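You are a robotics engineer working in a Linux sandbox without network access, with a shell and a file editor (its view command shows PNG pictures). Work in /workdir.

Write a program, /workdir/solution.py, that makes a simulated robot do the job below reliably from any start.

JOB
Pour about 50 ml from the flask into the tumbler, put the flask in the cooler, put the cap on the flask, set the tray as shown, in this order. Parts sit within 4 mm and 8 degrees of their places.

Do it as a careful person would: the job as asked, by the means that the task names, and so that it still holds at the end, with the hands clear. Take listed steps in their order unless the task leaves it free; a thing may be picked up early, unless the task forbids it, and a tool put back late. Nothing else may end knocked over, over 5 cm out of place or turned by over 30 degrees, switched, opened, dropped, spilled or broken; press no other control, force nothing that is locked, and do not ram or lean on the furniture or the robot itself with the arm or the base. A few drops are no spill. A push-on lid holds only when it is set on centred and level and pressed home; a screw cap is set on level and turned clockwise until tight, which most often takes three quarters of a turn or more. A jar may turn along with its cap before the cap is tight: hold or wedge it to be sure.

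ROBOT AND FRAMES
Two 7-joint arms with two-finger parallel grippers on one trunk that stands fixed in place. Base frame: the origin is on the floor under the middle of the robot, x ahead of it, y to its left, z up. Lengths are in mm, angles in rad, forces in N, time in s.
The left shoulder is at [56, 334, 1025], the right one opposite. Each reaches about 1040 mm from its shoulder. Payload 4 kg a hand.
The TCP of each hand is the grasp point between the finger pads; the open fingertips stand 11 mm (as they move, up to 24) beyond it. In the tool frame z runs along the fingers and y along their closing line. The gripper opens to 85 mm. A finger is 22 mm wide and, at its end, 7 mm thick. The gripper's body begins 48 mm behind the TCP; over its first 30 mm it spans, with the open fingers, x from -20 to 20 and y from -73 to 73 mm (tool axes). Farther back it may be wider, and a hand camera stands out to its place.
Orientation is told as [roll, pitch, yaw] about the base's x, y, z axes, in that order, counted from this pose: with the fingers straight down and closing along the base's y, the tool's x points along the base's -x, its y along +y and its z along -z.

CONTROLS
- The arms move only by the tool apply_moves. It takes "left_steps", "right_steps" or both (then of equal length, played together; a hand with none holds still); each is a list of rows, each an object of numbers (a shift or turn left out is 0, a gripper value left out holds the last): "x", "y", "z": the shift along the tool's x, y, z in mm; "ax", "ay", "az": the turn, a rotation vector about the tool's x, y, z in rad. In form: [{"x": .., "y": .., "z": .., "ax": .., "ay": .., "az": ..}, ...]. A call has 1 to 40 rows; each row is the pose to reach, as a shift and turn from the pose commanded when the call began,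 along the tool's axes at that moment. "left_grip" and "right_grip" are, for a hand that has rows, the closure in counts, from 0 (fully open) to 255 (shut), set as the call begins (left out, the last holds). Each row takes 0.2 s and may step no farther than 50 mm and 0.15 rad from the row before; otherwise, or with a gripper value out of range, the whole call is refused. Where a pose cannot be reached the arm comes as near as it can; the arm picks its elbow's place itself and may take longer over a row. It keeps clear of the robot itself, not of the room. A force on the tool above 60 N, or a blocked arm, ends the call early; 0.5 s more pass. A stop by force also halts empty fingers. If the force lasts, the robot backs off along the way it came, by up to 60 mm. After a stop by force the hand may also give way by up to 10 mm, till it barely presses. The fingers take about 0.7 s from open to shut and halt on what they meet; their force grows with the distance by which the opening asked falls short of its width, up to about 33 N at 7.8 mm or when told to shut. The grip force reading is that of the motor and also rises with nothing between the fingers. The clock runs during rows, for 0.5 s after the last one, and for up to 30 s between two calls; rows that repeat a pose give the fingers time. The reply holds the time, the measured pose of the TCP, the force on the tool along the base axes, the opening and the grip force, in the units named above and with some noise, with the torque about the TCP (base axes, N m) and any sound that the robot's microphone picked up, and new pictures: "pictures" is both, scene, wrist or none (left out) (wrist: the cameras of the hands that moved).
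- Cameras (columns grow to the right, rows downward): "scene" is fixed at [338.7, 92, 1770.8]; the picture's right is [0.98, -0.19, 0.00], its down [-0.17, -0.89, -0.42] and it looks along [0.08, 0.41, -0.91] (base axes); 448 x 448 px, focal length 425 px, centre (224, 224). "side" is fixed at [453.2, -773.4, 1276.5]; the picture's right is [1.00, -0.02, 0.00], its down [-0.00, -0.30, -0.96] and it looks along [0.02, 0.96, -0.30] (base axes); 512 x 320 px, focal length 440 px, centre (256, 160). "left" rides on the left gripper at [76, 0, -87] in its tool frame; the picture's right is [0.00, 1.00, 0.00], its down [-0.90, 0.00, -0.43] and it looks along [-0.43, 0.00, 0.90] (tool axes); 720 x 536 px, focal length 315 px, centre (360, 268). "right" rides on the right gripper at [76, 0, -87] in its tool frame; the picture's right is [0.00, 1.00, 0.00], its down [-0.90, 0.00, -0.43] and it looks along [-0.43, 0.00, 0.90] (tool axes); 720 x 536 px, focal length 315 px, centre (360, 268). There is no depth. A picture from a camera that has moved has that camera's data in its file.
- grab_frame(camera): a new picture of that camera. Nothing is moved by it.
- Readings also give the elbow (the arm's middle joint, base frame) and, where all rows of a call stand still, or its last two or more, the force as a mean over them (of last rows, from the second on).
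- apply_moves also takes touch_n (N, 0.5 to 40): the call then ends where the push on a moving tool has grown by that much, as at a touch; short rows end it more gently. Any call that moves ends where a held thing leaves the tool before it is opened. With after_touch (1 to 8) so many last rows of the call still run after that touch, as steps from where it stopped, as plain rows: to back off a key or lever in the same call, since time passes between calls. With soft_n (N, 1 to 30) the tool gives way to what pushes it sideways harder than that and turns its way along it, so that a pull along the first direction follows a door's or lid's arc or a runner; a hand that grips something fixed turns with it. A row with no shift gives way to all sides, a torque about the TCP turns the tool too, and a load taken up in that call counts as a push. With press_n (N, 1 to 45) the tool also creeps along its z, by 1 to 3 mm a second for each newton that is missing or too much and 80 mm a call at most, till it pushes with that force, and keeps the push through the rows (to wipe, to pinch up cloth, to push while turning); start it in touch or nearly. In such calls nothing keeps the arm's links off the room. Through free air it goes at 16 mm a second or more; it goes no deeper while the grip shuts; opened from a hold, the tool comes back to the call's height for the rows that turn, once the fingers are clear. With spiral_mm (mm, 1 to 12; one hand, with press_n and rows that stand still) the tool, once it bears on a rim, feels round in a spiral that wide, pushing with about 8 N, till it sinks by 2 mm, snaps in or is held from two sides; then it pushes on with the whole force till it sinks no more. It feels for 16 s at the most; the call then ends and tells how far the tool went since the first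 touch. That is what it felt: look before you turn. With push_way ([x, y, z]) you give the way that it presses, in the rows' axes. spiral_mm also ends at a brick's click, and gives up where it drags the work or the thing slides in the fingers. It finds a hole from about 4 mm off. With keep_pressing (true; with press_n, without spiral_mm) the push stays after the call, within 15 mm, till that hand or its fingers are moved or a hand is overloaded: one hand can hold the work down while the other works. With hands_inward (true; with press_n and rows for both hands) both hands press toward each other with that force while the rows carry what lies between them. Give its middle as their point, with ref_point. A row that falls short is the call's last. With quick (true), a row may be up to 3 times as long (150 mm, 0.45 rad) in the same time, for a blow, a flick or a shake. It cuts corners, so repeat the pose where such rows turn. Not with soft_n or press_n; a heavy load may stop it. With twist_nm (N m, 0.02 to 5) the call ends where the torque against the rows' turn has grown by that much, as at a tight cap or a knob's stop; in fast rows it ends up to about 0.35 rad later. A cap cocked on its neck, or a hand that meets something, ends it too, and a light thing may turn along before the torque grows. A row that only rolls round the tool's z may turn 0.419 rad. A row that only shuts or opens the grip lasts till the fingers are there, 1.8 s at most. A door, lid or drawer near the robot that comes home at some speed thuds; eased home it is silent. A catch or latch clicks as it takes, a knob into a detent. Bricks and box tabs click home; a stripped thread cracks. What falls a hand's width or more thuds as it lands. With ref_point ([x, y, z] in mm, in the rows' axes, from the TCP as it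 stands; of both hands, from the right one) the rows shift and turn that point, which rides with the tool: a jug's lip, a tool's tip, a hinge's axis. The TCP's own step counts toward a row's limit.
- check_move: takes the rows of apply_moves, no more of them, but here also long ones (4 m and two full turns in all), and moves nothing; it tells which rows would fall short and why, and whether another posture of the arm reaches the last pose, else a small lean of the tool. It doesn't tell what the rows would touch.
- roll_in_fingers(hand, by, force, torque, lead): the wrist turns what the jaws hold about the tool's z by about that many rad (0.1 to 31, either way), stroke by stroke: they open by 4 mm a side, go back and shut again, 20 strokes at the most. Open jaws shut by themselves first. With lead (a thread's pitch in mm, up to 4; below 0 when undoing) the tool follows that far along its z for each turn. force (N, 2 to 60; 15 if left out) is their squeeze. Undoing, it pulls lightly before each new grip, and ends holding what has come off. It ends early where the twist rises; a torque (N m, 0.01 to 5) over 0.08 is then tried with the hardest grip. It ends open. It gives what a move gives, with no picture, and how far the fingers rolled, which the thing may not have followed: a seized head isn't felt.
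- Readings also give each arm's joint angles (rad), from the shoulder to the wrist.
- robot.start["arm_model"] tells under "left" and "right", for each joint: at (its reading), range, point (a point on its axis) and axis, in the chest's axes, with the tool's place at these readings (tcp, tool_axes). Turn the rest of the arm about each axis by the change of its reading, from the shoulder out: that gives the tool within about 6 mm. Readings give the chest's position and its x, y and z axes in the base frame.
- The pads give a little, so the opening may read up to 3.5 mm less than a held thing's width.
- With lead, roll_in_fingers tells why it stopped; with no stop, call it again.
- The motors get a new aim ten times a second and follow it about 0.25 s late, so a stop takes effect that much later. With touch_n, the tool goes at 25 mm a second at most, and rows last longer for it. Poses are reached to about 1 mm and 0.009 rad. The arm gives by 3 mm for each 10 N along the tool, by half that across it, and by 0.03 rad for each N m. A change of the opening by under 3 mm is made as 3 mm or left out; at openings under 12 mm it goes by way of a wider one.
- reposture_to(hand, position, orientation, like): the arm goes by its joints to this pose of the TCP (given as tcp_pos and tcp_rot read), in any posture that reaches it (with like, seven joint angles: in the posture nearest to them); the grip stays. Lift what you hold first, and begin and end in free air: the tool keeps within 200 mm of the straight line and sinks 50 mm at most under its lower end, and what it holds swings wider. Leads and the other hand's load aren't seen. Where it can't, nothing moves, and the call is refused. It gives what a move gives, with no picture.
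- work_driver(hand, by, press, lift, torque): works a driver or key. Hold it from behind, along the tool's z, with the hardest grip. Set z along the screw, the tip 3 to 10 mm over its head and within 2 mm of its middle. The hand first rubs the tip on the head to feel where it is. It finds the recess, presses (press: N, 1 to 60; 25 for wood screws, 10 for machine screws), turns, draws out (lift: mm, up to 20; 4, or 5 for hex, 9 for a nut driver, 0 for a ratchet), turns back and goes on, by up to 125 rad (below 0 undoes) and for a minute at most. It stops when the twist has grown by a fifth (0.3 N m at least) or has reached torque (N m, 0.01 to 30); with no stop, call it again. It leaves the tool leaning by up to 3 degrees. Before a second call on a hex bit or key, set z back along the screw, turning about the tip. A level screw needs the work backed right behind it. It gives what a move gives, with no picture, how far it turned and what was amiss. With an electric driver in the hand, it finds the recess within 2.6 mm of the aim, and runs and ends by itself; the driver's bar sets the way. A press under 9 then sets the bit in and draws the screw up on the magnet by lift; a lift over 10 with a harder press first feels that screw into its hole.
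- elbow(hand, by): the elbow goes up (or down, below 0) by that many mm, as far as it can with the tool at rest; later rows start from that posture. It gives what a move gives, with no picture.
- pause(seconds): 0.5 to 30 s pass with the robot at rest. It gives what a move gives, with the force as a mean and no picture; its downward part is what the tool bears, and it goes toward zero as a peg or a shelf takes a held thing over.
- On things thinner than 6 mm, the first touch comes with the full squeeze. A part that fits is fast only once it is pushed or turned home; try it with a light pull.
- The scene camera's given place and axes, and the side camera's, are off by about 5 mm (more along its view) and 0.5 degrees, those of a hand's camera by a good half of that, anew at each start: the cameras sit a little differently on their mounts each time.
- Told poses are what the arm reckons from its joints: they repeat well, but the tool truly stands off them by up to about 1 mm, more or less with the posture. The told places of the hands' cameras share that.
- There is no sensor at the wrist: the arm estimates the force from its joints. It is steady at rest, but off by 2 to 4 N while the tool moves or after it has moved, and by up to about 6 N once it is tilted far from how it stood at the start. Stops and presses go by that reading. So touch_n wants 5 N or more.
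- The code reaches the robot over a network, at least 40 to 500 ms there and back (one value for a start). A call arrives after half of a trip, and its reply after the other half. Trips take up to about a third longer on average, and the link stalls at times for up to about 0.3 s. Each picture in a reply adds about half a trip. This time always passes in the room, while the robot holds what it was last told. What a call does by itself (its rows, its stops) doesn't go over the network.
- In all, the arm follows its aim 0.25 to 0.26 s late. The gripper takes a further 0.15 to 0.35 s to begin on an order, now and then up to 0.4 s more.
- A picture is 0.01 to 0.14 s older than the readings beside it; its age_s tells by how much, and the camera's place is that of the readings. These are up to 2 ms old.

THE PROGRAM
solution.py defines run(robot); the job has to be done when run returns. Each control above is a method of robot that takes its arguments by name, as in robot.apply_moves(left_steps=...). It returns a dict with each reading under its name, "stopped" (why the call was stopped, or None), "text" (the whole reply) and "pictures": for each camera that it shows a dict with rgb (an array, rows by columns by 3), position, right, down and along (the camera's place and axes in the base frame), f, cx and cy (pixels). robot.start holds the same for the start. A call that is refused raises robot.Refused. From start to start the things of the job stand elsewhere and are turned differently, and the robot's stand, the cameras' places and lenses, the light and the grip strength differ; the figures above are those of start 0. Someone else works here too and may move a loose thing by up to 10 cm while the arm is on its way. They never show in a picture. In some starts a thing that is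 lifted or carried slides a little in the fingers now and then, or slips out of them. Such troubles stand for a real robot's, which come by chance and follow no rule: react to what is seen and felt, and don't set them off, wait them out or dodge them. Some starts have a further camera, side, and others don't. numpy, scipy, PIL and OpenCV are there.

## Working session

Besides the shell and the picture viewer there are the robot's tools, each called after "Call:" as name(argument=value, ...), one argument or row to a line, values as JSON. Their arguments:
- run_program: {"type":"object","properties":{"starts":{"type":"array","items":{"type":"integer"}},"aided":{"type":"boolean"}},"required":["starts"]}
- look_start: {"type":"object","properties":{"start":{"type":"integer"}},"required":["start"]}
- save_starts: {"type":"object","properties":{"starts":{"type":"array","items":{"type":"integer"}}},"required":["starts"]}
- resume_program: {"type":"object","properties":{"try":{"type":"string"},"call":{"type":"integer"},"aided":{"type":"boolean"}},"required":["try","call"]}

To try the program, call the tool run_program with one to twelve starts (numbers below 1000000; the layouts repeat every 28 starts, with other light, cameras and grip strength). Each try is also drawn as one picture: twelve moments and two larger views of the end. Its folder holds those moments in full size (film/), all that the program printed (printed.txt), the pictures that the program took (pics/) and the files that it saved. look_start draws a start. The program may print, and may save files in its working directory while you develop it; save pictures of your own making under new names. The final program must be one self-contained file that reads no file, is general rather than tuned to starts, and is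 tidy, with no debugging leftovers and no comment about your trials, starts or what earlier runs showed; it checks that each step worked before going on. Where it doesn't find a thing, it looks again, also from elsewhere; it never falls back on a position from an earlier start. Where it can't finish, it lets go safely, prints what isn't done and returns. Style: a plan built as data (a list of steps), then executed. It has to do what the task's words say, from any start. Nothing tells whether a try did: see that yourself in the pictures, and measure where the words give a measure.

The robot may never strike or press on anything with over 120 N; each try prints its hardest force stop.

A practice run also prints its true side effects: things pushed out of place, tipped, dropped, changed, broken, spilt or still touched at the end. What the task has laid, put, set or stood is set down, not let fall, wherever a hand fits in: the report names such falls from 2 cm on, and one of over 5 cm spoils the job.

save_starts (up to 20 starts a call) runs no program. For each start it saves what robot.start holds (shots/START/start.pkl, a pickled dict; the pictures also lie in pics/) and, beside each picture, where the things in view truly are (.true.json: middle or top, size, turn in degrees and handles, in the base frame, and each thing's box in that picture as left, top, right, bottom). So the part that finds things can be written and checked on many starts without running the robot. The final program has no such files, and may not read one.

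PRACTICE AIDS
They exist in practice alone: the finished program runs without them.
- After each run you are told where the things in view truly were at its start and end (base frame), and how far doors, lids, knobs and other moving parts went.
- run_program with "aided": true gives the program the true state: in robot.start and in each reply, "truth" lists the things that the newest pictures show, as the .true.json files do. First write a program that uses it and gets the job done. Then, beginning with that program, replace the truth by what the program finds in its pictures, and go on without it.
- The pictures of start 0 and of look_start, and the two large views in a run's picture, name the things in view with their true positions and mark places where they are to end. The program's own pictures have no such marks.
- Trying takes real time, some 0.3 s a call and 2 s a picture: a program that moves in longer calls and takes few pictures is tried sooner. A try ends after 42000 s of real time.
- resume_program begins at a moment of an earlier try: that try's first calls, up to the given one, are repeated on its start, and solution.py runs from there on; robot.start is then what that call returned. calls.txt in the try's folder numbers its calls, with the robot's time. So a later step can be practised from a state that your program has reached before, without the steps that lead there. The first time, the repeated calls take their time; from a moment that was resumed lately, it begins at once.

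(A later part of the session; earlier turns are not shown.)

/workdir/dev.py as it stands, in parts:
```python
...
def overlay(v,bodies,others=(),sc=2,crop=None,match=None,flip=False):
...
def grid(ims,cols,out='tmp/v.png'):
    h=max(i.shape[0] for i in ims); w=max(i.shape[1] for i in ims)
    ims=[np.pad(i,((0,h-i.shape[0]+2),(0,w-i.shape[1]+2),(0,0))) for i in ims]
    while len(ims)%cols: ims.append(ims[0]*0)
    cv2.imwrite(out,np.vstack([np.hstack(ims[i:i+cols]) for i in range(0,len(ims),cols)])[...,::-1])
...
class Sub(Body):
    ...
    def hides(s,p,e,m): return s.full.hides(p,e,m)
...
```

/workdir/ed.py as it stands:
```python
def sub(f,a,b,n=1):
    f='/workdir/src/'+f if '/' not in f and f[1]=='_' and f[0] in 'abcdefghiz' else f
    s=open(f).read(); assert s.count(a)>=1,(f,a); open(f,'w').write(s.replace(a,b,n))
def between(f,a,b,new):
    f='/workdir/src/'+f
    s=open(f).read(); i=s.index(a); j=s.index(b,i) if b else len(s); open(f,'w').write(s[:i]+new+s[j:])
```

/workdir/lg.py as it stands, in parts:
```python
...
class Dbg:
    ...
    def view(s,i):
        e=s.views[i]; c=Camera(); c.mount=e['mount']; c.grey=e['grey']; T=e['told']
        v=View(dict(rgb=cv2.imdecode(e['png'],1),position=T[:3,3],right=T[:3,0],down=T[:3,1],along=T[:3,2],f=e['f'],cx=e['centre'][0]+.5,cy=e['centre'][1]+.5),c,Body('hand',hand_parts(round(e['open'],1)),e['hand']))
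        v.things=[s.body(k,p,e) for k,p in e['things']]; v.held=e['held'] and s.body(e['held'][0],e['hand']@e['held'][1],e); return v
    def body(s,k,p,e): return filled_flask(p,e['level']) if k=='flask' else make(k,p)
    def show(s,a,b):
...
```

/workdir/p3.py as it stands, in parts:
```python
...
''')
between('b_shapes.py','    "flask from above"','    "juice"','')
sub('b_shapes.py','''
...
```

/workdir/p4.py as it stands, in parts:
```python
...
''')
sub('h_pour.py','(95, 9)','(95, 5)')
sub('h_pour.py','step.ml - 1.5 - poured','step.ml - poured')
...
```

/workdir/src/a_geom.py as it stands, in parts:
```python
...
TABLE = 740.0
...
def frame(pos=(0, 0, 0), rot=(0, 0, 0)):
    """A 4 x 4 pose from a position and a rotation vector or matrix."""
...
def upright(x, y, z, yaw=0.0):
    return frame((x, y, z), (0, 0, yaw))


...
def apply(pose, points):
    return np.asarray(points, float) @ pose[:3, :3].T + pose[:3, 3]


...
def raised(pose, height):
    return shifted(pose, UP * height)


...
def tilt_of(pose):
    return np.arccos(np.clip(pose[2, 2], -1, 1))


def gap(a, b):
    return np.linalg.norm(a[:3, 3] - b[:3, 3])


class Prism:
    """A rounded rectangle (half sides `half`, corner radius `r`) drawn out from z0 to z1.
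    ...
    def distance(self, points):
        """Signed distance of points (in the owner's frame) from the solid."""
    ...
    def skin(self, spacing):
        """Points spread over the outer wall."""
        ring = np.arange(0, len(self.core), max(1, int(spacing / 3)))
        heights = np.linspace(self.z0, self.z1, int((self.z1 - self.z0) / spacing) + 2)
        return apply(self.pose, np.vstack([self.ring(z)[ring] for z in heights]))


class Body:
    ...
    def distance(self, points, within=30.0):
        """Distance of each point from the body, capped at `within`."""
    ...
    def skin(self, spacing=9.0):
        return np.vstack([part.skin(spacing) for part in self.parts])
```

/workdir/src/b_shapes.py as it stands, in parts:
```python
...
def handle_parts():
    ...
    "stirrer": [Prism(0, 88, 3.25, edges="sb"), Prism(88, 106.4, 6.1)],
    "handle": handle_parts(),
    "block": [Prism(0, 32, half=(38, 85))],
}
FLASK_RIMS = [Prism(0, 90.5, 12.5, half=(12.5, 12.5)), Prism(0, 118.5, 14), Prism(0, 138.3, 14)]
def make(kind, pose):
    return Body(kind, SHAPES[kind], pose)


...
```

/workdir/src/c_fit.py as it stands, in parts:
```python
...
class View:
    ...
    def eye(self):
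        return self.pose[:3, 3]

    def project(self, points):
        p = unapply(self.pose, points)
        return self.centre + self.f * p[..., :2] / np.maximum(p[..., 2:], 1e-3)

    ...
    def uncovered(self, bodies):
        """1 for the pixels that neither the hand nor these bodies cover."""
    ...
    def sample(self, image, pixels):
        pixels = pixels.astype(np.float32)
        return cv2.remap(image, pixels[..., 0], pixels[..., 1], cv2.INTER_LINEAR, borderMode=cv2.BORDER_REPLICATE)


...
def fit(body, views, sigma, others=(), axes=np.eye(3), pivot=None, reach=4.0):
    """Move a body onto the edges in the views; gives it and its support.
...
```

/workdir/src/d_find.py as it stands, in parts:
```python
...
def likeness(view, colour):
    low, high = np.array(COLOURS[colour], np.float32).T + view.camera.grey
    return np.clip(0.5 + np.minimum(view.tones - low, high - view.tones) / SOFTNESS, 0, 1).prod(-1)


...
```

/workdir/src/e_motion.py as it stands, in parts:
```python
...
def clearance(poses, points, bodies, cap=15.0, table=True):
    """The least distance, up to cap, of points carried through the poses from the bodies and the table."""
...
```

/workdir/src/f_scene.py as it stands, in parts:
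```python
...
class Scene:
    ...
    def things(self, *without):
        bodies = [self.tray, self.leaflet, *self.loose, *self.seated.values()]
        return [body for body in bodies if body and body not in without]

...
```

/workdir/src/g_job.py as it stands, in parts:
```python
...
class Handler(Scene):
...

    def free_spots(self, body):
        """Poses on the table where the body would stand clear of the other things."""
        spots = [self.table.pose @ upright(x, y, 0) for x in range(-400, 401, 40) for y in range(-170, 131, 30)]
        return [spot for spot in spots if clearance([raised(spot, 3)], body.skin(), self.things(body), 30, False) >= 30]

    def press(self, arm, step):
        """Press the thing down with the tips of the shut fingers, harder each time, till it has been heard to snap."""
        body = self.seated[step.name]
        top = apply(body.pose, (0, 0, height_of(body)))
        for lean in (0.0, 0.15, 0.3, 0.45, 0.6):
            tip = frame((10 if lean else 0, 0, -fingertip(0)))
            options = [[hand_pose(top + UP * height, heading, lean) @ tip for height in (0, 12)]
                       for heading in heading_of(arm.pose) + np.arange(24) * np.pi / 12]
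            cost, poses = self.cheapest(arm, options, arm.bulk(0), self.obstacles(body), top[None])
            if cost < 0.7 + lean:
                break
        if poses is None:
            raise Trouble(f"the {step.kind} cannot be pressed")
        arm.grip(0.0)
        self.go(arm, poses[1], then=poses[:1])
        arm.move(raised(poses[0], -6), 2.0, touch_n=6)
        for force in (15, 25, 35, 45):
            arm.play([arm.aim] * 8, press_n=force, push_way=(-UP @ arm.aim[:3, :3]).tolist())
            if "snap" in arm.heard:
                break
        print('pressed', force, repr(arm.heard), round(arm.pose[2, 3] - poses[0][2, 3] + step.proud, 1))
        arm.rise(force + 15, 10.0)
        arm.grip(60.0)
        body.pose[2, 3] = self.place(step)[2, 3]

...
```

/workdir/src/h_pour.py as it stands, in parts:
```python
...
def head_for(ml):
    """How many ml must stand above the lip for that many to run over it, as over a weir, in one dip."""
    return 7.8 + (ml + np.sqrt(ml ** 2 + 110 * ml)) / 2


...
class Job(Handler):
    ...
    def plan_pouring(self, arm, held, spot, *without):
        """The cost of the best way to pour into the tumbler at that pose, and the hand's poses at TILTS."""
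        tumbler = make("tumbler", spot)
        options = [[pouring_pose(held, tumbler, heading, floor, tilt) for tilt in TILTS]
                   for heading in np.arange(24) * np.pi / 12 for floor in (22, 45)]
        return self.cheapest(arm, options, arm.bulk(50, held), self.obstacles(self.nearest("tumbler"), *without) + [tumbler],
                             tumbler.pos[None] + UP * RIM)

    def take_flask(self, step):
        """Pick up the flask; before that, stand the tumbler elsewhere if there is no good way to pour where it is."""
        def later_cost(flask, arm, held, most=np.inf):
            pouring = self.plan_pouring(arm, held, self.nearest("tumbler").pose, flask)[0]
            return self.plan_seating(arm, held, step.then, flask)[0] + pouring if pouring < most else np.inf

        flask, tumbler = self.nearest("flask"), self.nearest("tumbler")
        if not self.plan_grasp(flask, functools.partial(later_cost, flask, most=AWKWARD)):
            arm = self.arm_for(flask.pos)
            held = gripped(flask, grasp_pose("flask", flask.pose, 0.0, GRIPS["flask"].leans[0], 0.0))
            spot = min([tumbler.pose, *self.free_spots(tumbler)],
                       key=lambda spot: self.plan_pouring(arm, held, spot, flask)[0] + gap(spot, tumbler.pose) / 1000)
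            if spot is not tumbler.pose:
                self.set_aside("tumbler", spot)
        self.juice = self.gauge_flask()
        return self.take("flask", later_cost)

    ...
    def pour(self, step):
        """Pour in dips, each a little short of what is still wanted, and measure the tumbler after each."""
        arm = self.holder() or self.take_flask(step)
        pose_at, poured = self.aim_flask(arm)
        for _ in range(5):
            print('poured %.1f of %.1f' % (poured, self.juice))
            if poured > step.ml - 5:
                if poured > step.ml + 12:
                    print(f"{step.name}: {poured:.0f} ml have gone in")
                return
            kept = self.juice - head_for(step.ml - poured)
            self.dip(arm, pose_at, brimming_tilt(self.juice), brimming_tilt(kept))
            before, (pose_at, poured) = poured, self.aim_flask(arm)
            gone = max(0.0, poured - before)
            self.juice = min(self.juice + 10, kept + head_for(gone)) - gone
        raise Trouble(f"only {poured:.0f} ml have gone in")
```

```bash
cd /workdir && python3 - <<'E'
from ed import *
sub('h_pour','''            kept = self.juice - head_for(step.ml - poured)
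''','''            kept = self.juice - head_for(step.ml - poured if poured else 0.85 * step.ml)
''')
sub('h_pour','min(self.juice + 10, kept','min(self.juice + 20, kept')
sub('h_pour','''"""Pour in dips, each a little short of what is still wanted, and measure the tumbler after each."""''','''"""Pour in dips, the first a little short of what is wanted, and measure the tumbler after each."""''')
sub('h_pour','''            spot = min([tumbler.pose, *self.free_spots(tumbler)],
                       key=lambda spot: self.plan_pouring(arm, held, spot, flask)[0] + gap(spot, tumbler.pose) / 1000)
''','''            _, spot = min([(0.0, tumbler.pose), *self.free_spots(tumbler)],
                          key=lambda option: option[0] + self.plan_pouring(arm, held, option[1], flask)[0])
''')
between('g_job','    def free_spots','    def press','''    def free_spots(self, body):
        """(cost, pose) for the spots on the table where the body would stand clear of the other things."""
        spots = [self.table.pose @ upright(x, y, 0) for x in range(-400, 401, 25) for y in range(-175, 131, 25)]
        rooms = [clearance([raised(spot, 3)], body.skin(), self.things(body), 40, False) for spot in spots]
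        return [(1 - room / 40 + gap(spot, body.pose) / 1000, spot) for room, spot in zip(rooms, spots) if room > 15]

''')
E
cat ed.py; grep -n "free_spots" -A6 src/g_job.py | head -12
cat runs/013_start31/printed.txt; python3 - <<'E'
from lg import *
for r,kind in (('013_start31','stirrer'),('012_start35','handle')):
    D=Dbg(r)
    n=[e['n'] for e in D.log if e['extra'].get('stopped') and 'left' in str(e['extra'].get('stopped'))]
    print(r,n)
    for k in n[:1]:
        D.show(k-6,k+4)
        print(D.log[k]['tail'])
        for e in D.log[k-3:k+6]:
            if e['truth']: print(e['n'],[(t['centre'],t['tilt']) for t in e['truth'] if kind in t['name'] and 'centre' in t])
E
```

```text
def sub(f,a,b,n=1):
    f='/workdir/src/'+f if '/' not in f and f[1]=='_' and f[0] in 'abcdefghiz' else f
    s=open(f).read(); assert s.count(a)>=1,(f,a); open(f,'w').write(s.replace(a,b,n))
def between(f,a,b,new):
    f='/workdir/src/'+f
    s=open(f).read(); i=s.index(a); j=s.index(b,i) if b else len(s); open(f,'w').write(s[:i]+new+s[j:])
273:    def free_spots(self, body):
274-        """Poses on the table where the body would stand clear of the other things."""
275-        spots = [self.table.pose @ upright(x, y, 0) for x in range(-400, 401, 40) for y in range(-170, 131, 30)]
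276-        return [spot for spot in spots if clearance([raised(spot, 3)], body.skin(), self.things(body), 30, False) >= 30]
277-
278-    def press(self, arm, step):
279-        """Press the thing down with the tips of the shut fingers, harder each time, till it has been heard to snap."""
level 62.02768234778409 [-0.8 -0.4 60.8] 0.49491500690723633
tumbler level 20.5 contrast 0.01
poured 0.0 of 124.8
tumbler level 37.5 contrast 0.69
poured 45.9 of 74.5
pressed 15 'snap' 1.0
pressed 15 'snap' -1.1
near stirrer: the hand did not arrive (stopped in row 16 (left hand): the held thing left the tool; the commanded pose is now the measured one); trying again
near stirrer: the stirrer is not to be seen; trying again
near stirrer: the stirrer is not to be seen; trying again
near stirrer: the stirrer is not to be seen; trying again
Stopped: the stirrer is not to be seen. Not done: near stirrer, handle.
juice int 28 | flask in  12 0.6 | cap on th 31 0.1 | far sauce 24 0.6 | near sauc 21 0.6 | cup on th 21 0.7 | tumbler o 24 0.2 | plum pot 21 0.7 | lid on th 28 0.3 | toothpick 21 0.7 | far stirr 24 1.2
013_start31 [127, 148, 169, 287, 302]
121 l go/travel   [672.8  18.  801.4] w58.0 F[1.0, -2.1, -1.5] 
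122 l seat/watch view[30] tray 0.87 [-0.3 -0.4  0.2] 0.0d saucer 0.64 [ 0.2  0.2 -0.1] 0.4d saucer 0.66 [-0.2  0.2  0.1] 0.2d
123 l seat/move   [672.8  17.  801.8] w58.0 F[1.3, -2.3, -1.8] 
124 l seat/move  {'touch_n': 6} [672.9  16.4 785.8] w58.0 F[0.5, -1.0, -0.8] 
125 l seat/watch view[31] tray 0.87 [0.2 0.2 0.1] 0.0d saucer 0.59 [ 0.3  0.3 -0. ] 0.1d saucer 0.62 [0.2 0.2 0.1] 0.0d
126 l seat/move   [672.9  16.8 786.2] w58.0 F[0.2, -1.1, -1.1] 
127 l seat/move  {'touch_n': 6} [673.5  16.6 776.9] w58.0 F[0.3, -0.7, 0.6] {'stopped': "stopped in row 11 (left hand): the force on the tool changed by as much as was asked; the commanded pose now lies on the row's line, as far along as the tool got", 'stopped in row 11 (left hand)': "the force on the tool changed by as much as was asked; the commanded pose now lies on the row's line, as far along as the tool got"}
128 l seat/watch view[32] saucer 0.60 [ 0.3  0.  -0.1] 0.2d saucer 0.65 [-0.3  0.4 -1.2] 0.7d
129 l release/grip  {'left_grip': 60} [672.5  16.3 776.9] w64.8 F[1.1, -1.5, -0.2] 
130 l rise/move   [672.4  16.8 799.6] w64.8 F[0.9, -0.5, -0.4] 
["stopped in row 11 (left hand): the force on the tool changed by as much as was asked; the commanded pose now lies on the row's line, as far along as the tool got"]
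124 [([642.0, 208.0, 799.0], 0), ([690.0, 210.0, 799.0], 0)]
125 [([642.0, 208.0, 799.0], 0), ([690.0, 210.0, 799.0], 0)]
126 [([642.0, 208.0, 799.0], 0), ([690.0, 210.0, 799.0], 0)]
127 [([642.0, 208.0, 799.0], 0), ([690.0, 210.0, 799.0], 0)]
128 [([642.0, 208.0, 799.0], 0), ([690.0, 210.0, 799.0], 0)]
129 [([642.0, 208.0, 799.0], 0), ([690.0, 210.0, 799.0], 0)]
130 [([642.0, 208.0, 799.0], 0), ([690.0, 210.0, 799.0], 0)]
131 [([642.0, 208.0, 799.0], 0), ([690.0, 210.0, 799.0], 0)]
132 [([642.0, 208.0, 799.0], 0), ([690.0, 210.0, 799.0], 0)]
012_start35 [339, 351]
333 l <genexpr>/can_follow check_move  [621.6 300.  903.5] w12.6 F[-0.8, -0.9, 1.0] 
334 l go/travel   [635.8   1.8 901.3] w12.6 F[-1.7, -0.7, 3.0] 
335 l sight/watch view[100] stirrer 0.71 [-0.6  0.4  0.1] 0.1d stirrer 0.73 [-0.2  0.5  1.1] 0.1d tray 0.88 [-0.1  0.1 -0. ] 0.0d
336 l seat/move   [637.5   2.  893.8] w12.6 F[0.6, 1.3, 2.0] 
337 l sight/watch view[101] stirrer 0.66 [-0.6  0.3  0. ] 0.1d stirrer 0.67 [-0.5  0.2  0.8] 0.2d tray 0.88 [ 0.3  0.  -0. ] 0.0d
338 l seat/move   [637.7   1.6 891.8] w12.6 F[1.8, 0.0, 1.6] 
339 l seat/move  {'touch_n': 6} [637.3   2.2 861.5] w12.6 F[0.4, 0.1, 4.3] {'stopped': "stopped in row 24 (left hand): the force on the tool changed by as much as was asked; the commanded pose now lies on the row's line, as far along as the tool got", 'stopped in row 24 (left hand)': "the force on the tool changed by as much as was asked; the commanded pose now lies on the row's line, as far along as the tool got"}
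340 l seat/watch view[102] stirrer 0.48 [-0.1  0.1  0. ] 0.2d stirrer 0.51 [ 5.  -2.6  1.9] 3.1d
341 l release/grip  {'left_grip': 194} [637.3   2.1 861.4] w20.4 F[0.4, 0.2, 3.9] 
342 l rise/move   [637.2   1.4 895.5] w20.4 F[0.3, 0.2, 1.0] 
["stopped in row 24 (left hand): the force on the tool changed by as much as was asked; the commanded pose now lies on the row's line, as far along as the tool got"]
336 [([648.0, 336.0, 833.0], 0)]
337 [([648.0, 336.0, 833.0], 0)]
338 [([648.0, 336.0, 833.0], 0)]
339 [([648.0, 336.0, 833.0], 0)]
340 [([648.0, 336.0, 833.0], 0)]
341 [([648.0, 336.0, 833.0], 0)]
342 [([648.0, 336.0, 833.0], 0)]
343 [([648.0, 336.0, 833.0], 0)]
344 [([648.0, 336.0, 833.0], 0)]Traceback (most recent call last):
  File "<stdin>", line 2, in <module>
  File "/workdir/ed.py", line 3, in sub
    s=open(f).read(); assert s.count(a)>=1,(f,a); open(f,'w').write(s.replace(a,b,n))
      ~~~~^^^
FileNotFoundError: [Errno 2] No such file or directory: '/workdir/src/h_pour'
```

```bash
cd /workdir && python3 - <<'E'
from ed import *
sub('h_pour.py','''            kept = self.juice - head_for(step.ml - poured)
''','''            kept = self.juice - head_for(step.ml - poured if poured else 0.85 * step.ml)
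''')
sub('h_pour.py','min(self.juice + 10, kept','min(self.juice + 20, kept')
sub('h_pour.py','''"""Pour in dips, each a little short of what is still wanted, and measure the tumbler after each."""''','''"""Pour in dips, the first a little short of what is wanted, and measure the tumbler after each."""''')
sub('h_pour.py','''            spot = min([tumbler.pose, *self.free_spots(tumbler)],
                       key=lambda spot: self.plan_pouring(arm, held, spot, flask)[0] + gap(spot, tumbler.pose) / 1000)
''','''            _, spot = min([(0.0, tumbler.pose), *self.free_spots(tumbler)],
                          key=lambda option: option[0] + self.plan_pouring(arm, held, option[1], flask)[0])
''')
between('g_job.py','    def free_spots','    def press','''    def free_spots(self, body):
        """(cost, pose) for the spots on the table where the body would stand clear of the other things."""
        spots = [self.table.pose @ upright(x, y, 0) for x in range(-400, 401, 25) for y in range(-175, 131, 25)]
        rooms = [clearance([raised(spot, 3)], body.skin(), self.things(body), 40, False) for spot in spots]
        return [(1 - room / 40 + gap(spot, body.pose) / 1000, spot) for room, spot in zip(rooms, spots) if room > 15]

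''')
E
python3 - <<'E' | cut -c1-260
from lg import *
for r,kind in (('013_start31','stirrer'),('012_start35','handle')):
    D=Dbg(r)
    n=[e['n'] for e in D.log if 'left the tool' in str(e['extra'].get('stopped'))]
    print(r,n)
    for k in n[:1]:
        D.show(k-6,k+4)
        print(D.log[k]['tail'])
        for e in D.log[k-3:k+12]:
            if e['truth']: print(e['n'],[(t['centre'],t['tilt'],t['yaw']) for t in e['truth'] if kind in t['name'] and 'centre' in t])
E
tail -5 runs/012_start35/printed.txt; ls runs/013_start31 runs/012_start35
```

```text
013_start31 [302]
296 l take/move  {'touch_n': 8} [690.8 210.2 858.1] w24.5 F[1.7, -2.6, 0.0] 
297 l take/close_on view[84] stirrer 0.72 [-0.4  0.2 -0. ] 0.3d
298 l close_on/grip  {'left_grip': 254} [690.9 210.1 858.5] w12.4 F[1.6, -2.1, -0.3] 
299 l rise/move   [690.7 209.9 903.7] w12.4 F[0.2, -1.3, -1.9] 
300 l close_on/watch view[85] stirrer 0.71 [ 0.5 -1.  -0. ] 0.5d stirrer 0.74 [ 0.  -3.3 -0.7] 1.6d
301 l <genexpr>/can_follow check_move  [690.7 209.9 903.7] w12.4 F[0.2, -1.3, -1.9] 
302 l go/travel   [659.6  94.2 979.7] w0.0 F[1.1, -1.3, -0.3] {'stopped': 'stopped in row 16 (left hand): the held thing left the tool; the commanded pose is now the measured one', 'heard': 'thud', 'stopped in row 16 (left hand)': 'the held thing left the tool
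303 l rise/move   [ 660.    94.  1039.7] w0.0 F[-0.3, -1.0, -0.6] 
304 l <genexpr>/can_follow check_move  [ 660.    94.  1039.7] w0.0 F[-0.3, -1.0, -0.6] 
305 l go/travel  {'left_grip': 2} [604.5  98.9 966. ] w84.8 F[0.9, -1.9, 1.0] 
['heard: thud', 'stopped in row 16 (left hand): the held thing left the tool; the commanded pose is now the measured one']
299 [([665.0, -45.0, 802.0], 1, 159.0), ([690.0, 209.0, 844.0], 0, -88.0)]
300 [([665.0, -45.0, 802.0], 1, 159.0), ([690.0, 209.0, 844.0], 0, -88.0)]
301 [([665.0, -45.0, 802.0], 1, 159.0), ([690.0, 209.0, 844.0], 0, -88.0)]
302 [([665.0, -45.0, 802.0], 0, 159.0), ([666.0, 98.0, 757.0], 76, -162.0)]
303 [([665.0, -45.0, 802.0], 0, 159.0), ([666.0, 98.0, 756.0], 75, -162.0)]
304 [([665.0, -45.0, 802.0], 0, 159.0), ([666.0, 98.0, 756.0], 75, -162.0)]
305 [([665.0, -45.0, 802.0], 0, 159.0), ([666.0, 98.0, 756.0], 75, -162.0)]
306 [([665.0, -45.0, 802.0], 0, 159.0), ([666.0, 98.0, 756.0], 75, -162.0)]
307 [([665.0, -45.0, 802.0], 0, 159.0), ([666.0, 98.0, 756.0], 75, -162.0)]
308 [([665.0, -45.0, 802.0], 0, 159.0), ([666.0, 98.0, 756.0], 75, -162.0)]
309 [([665.0, -45.0, 802.0], 0, 159.0), ([666.0, 98.0, 756.0], 75, -162.0)]
310 [([665.0, -45.0, 802.0], 0, 159.0), ([666.0, 98.0, 756.0], 75, -162.0)]
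311 [([665.0, -45.0, 802.0], 0, 159.0), ([666.0, 98.0, 756.0], 75, -162.0)]
312 [([665.0, -45.0, 802.0], 0, 159.0), ([666.0, 98.0, 756.0], 75, -162.0)]
313 [([665.0, -45.0, 802.0], 0, 159.0), ([666.0, 98.0, 756.0], 75, -162.0)]
012_start35 [351]
345 l go/travel  {'left_grip': 158} [646.1 340.8 957.3] w32.6 F[-0.4, 0.6, 2.7] 
346 l fetch/take view[104] handle 0.61 [-0.8  0.5 -0. ] 0.2d
347 l take/move   [646.2 340.  958.2] w32.6 F[0.2, 0.6, 2.2] 
348 l take/move  {'touch_n': 8} [646.7 340.7 922.3] w32.6 F[-1.2, 0.1, 2.9] 
349 l take/close_on view[105] handle 0.63 [ 0.1 -0.1  0. ] 0.2d
350 l close_on/grip  {'left_grip': 254} [646.9 340.6 922.8] w20.7 F[-0.8, -0.2, 3.0] 
351 l rise/move   [646.  340.5 967.6] w0.0 F[0.2, -1.1, 2.7] {'stopped': 'stopped in row 8 (left hand): the held thing left the tool; the commanded pose is now the measured one', 'stopped in row 8 (left hand)': 'the held thing left the tool; the commanded pose
352 l rise/move   [ 646.2  340.5 1028.1] w0.0 F[0.0, -0.7, 1.9] 
353 l <genexpr>/can_follow check_move  [ 646.2  340.5 1028.1] w0.0 F[0.0, -0.7, 1.9] 
354 l go/travel  {'left_grip': 2} [591.6 339.9 967.2] w84.4 F[-0.5, 1.7, 3.1] 
['stopped in row 8 (left hand): the held thing left the tool; the commanded pose is now the measured one']
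348 [([648.0, 336.0, 833.0], 0, -95.0)]
349 [([648.0, 336.0, 833.0], 0, -95.0)]
350 [([648.0, 336.0, 833.0], 1, -99.0)]
351 [([664.0, 280.0, 829.0], 50, -99.0)]
352 [([682.0, 259.0, 762.0], 93, 153.0)]
353 [([682.0, 259.0, 762.0], 93, 153.0)]
354 [([682.0, 259.0, 762.0], 93, 153.0)]
355 [([682.0, 259.0, 762.0], 93, 153.0)]
    found = search(kind, views, middle, half, turns, others, 5)
  File "solution.py", line 613, in search
    rim = int(max(np.linalg.norm(sign[3], axis=1).max() for sign in SIGNS[kind]) / CELL) + 2
                                                                    ~~~~~^^^^^^
KeyError: 'handle'
runs/012_start35:
calls.txt
dbg.pkl
film
film.png
pics
printed.txt
solution.py

runs/013_start31:
calls.txt
dbg.pkl
film
film.png
pics
printed.txt
solution.py
```

```bash
cd /workdir && python3 - <<'E'
from lg import *
ims=[]
for r,n in (('013_start31',302),('012_start35',351)):
    D=Dbg(r); idx=[i for i,v in enumerate(D.views) if v['n']>n][:3]; print(idx)
    for i in idx: ims.append(enh(D.view(i).rgb)[::-1,::-1])
grid([cv2.resize(i,None,fx=.85,fy=.85) for i in ims],3)
E
ls runs/012_start35/film
```

```text
[86, 87, 88]
[106]
00_0s.png
01_24s.png
02_46s.png
03_94s.png
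04_134s.png
05_177s.png
06_215s.png
07_270s.png
08_337s.png
09_419s.png
10_498s.png
11_625s.png
```

View /workdir/tmp/v.png

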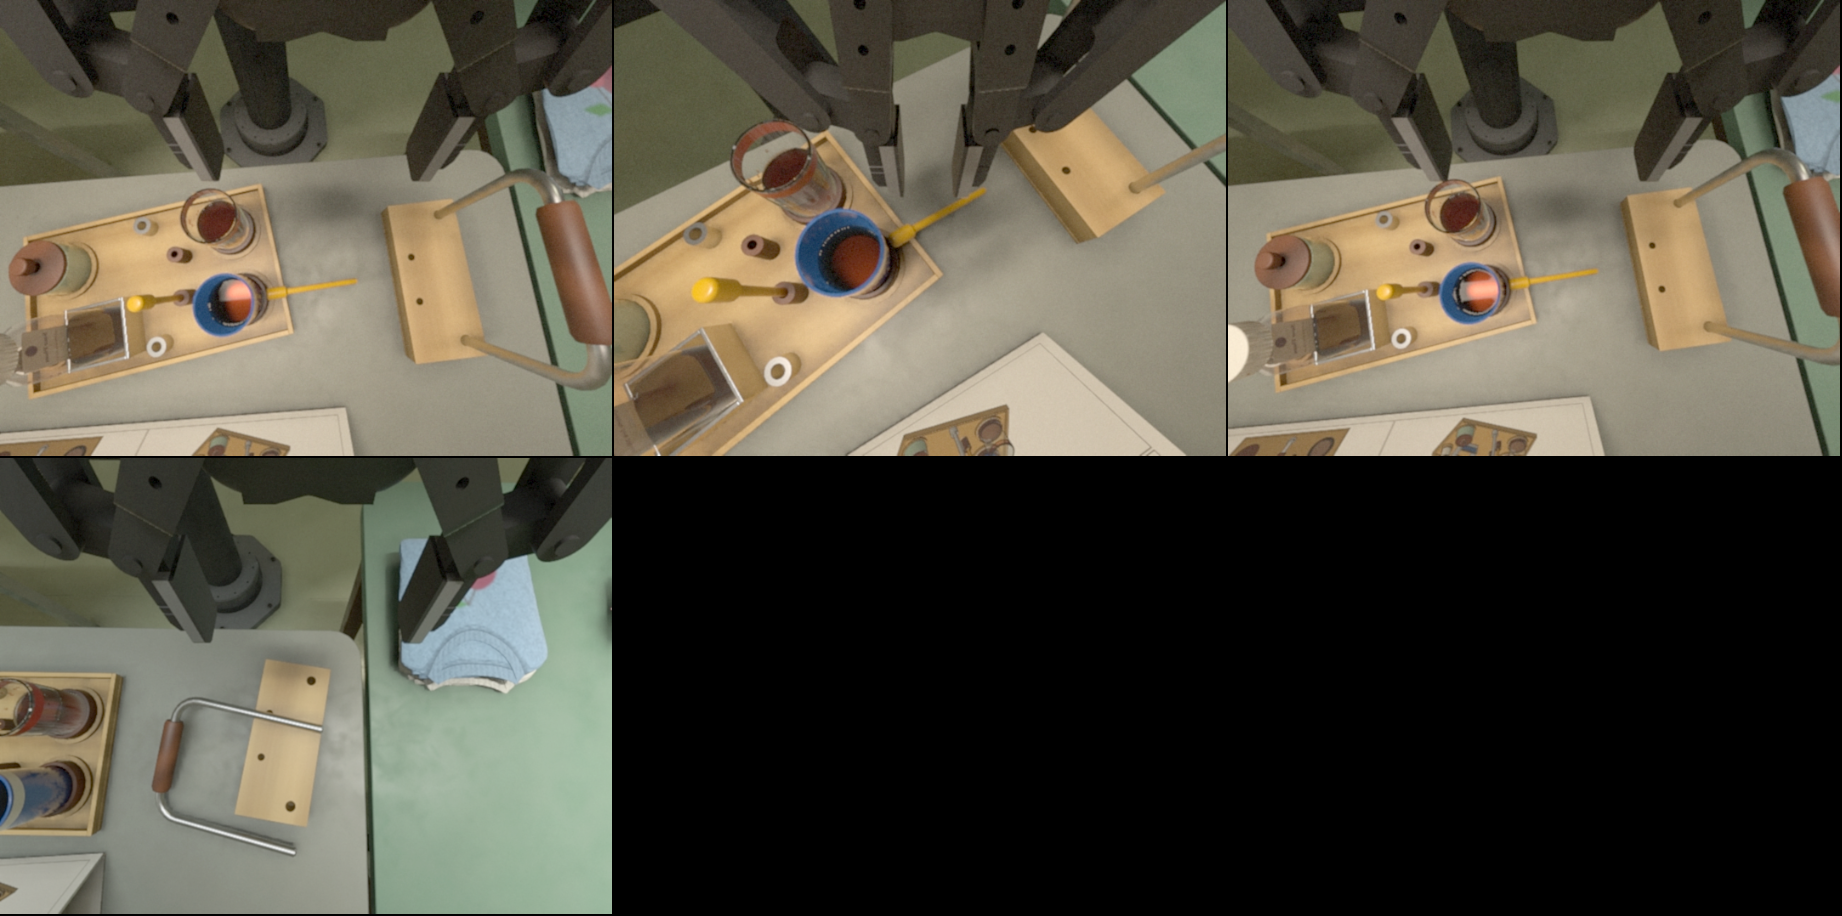

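```bash
cd /workdir && rm -rf src_014 && cp -r src src_014 && python3 - <<'E'
from ed import *
# --- shapes
sub('b_shapes.py','''    "handle": handle_parts(),
''','''    "handle": handle_parts(),
    "bar": [Prism(-42, 42, 10.3)],
''')
# --- general finder
s=open('src/d_find.py').read()
s+='''

# ---------------------------------------------------------------- finding a thing that has fallen

HUES = {"stirrer": "yellow", "handle": "brown", "saucer": "brown", "lid": "brown", "cap": "white", "picks": "white",
        "pot": "mint", "cup": "blue"}
VOXEL = 2.5
SPACE = np.array([320.0, 320.0, 200.0])


def carve(colour, views, corner, others):
    """For each voxel of the space from that corner, how well the views agree that it has the colour."""
    points = corner + np.moveaxis(np.indices((SPACE / VOXEL).astype(int)), 0, -1) * VOXEL
    hits, seen = [], []
    for view in views:
        free, pixels = view.uncovered(()), view.project(points.reshape(len(points), -1, 3))
        hits.append(view.sample(likeness(view, colour) * free, pixels).reshape(points.shape[:3]))
        seen.append(view.sample(free, pixels).reshape(points.shape[:3]))
    likely, volume = sum(hits) > 1.2, np.zeros(points.shape[:3])
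    for view, hit, shown in zip(views, hits, seen):
        hidden = np.any([other.hides(points[likely], view.eye, 1.5) for other in others], axis=0)
        volume[likely] += ~hidden * (2.2 * hit[likely] - 1.2 * shown[likely])
    return np.pad(np.maximum(volume - 0.5, 0)[1:-1, 1:-1, 1:-1], 1) / (len(views) - 0.5)


def fillings(kind, volume, corner, count):
    """(merit, pose) for the distinct poses in which the thing best fills the volume, by climbing from random ones."""
    rng = np.random.default_rng(0)
    body = make(kind, np.eye(4))
    cloud = rng.uniform(body.skin().min(0) - 8, body.skin().max(0) + 8, (4000, 3))
    depth = body.distance(cloud)
    inner, outer = cloud[depth < -0.5][:60], cloud[(depth > 4) & (depth < 8)][:60]
    middle = inner.mean(0)
    probes, weights = np.vstack([inner, outer]) - middle, np.r_[[1 / len(inner)] * len(inner), [-0.6 / len(outer)] * len(outer)]

    def merit(places, turns):
        cells = np.rint((places[:, None] + probes @ turns.transpose(0, 2, 1) - corner) / VOXEL).astype(int)
        return volume[tuple(np.clip(cells, 0, np.array(volume.shape) - 1).T)].T @ weights

    cells = rng.choice(volume.size, 30000, p=(volume.ravel() ** 2 + 1e-12) / (volume ** 2 + 1e-12).sum())
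    turns = Rotation.random(len(cells), rng).as_matrix()
    places = corner + np.transpose(np.unravel_index(cells, volume.shape)) * VOXEL
    places -= (turns @ (rng.choice(inner, len(cells)) - middle)[..., None])[..., 0]
    best = np.argsort(-merit(places, turns))[:400]
    places, turns, merits = places[best], turns[best], merit(places[best], turns[best])
    for spread in np.geomspace(8, 0.7, 400):
        new_places = places + rng.normal(0, spread / 2, places.shape)
        new_turns = Rotation.from_rotvec(rng.normal(0, spread / 40, places.shape)).as_matrix() @ turns
        new_merits = merit(new_places, new_turns)
        up = new_merits > merits
        places[up], turns[up], merits[up] = new_places[up], new_turns[up], new_merits[up]
    out = []
    for i in np.argsort(-merits):
        pose = frame(places[i], turns[i]) @ frame(-middle)
        if len(out) < count and all(gap(pose, other) > 10 or pose[:3, 2] @ other[:3, 2] < 0.95 for _, other in out):
            out.append((merits[i], pose))
    return out


def fallen(kind, views, spot, others):
    """The thing, if the views show it resting near the spot, whichever way round."""
    corner = np.array([*(spot[:2] - SPACE[:2] / 2), TABLE - VOXEL])
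    volume = carve(HUES[kind], views, corner, others)
    if kind == "handle":
        found = [(merit, pose @ upright(0, 0, 0, roll) @ frame(rot=(np.pi / 2, 0, 0)) @ frame((0, 0, -165)))
                 for merit, pose in fillings("bar", volume, corner, 2) for roll in np.arange(0, 2 * np.pi, 0.09)]
    else:
        found = fillings(kind, volume, corner, 8)
        found += [(merit, upright(*pose[:3, 3])) for merit, pose in found[:3]]
    best = (1.1, None)
    for merit, pose in found:
        body = make(kind, pose)
        skin = body.skin(6.0)
        if merit > 0.1 and apply(pose, skin)[:, 2].min() > TABLE - 15:
            for reach in (8.0, 3.0):
                body, backing = fit(body, views, (4, 4, 4, 0.1, 0.1, 0.1), others, pivot=apply(body.pose, skin.mean(0)), reach=reach)
            afloat = max(0.0, abs(clearance([body.pose], skin, others)) - 2)
            print('cand %.2f %.2f %.1f tilt %.0f' % (merit, backing, afloat, np.degrees(tilt_of(body.pose))), body.pos) if DEBUG else 0
            best = max(best, (merit + 2 * backing - 0.1 * afloat - 0.06 * tilt_of(body.pose), body), key=lambda choice: choice[0])
    return best[1]
DEBUG = False
'''
open('src/d_find.py','w').write(s)
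E
cat > tf.py <<'E'
from lg import *
import dev,time
dev.DEBUG=True
D=Dbg('013_start31')
for idx in ([86,87,88],):
    V=[D.view(i) for i in idx]; print([v.eye for v in V])
    t=time.time(); b=fallen('stirrer',V,np.array([660,94,740.]),V[0].things); print(time.time()-t)
    print(apply(b.pose,(0,0,53.2)),np.degrees(tilt_of(b.pose)))
    grid([overlay(v,[b],v.things,sc=2,crop=400) for v in V],3)
E
python3 tf.py
```

```text
[array([ 659. ,   91. , 1071.3]), array([720.4,  46. , 988.4]), array([ 669.7,   76.4, 1071.1])]
cand 0.94 0.67 1.4 tilt 73 [662.8 148.9 739.7]
cand 0.83 0.52 3.4 tilt 106 [670.9  45.7 770.2]
cand 0.83 0.54 1.6 tilt 106 [671.8  45.8 771.6]
cand 0.82 0.53 4.1 tilt 67 [663.6 143.1 736.8]
cand 0.80 0.62 1.0 tilt 72 [664.6 148.5 740. ]
cand 0.79 0.54 2.2 tilt 106 [671.6  45.8 770.2]
cand 0.77 0.50 0.0 tilt 77 [662.7 155.2 741.7]
cand 0.77 0.41 0.0 tilt 83 [663.5 171.5 750.6]
cand 0.94 0.20 0.0 tilt 6 [665.  145.3 740.6]
cand 0.83 0.45 0.0 tilt 2 [669.4  42.8 769.3]
cand 0.83 0.51 0.0 tilt 8 [668.   43.4 778.4]
2.721508026123047
[666.6  98.1 755.1] 73.114982834033
```

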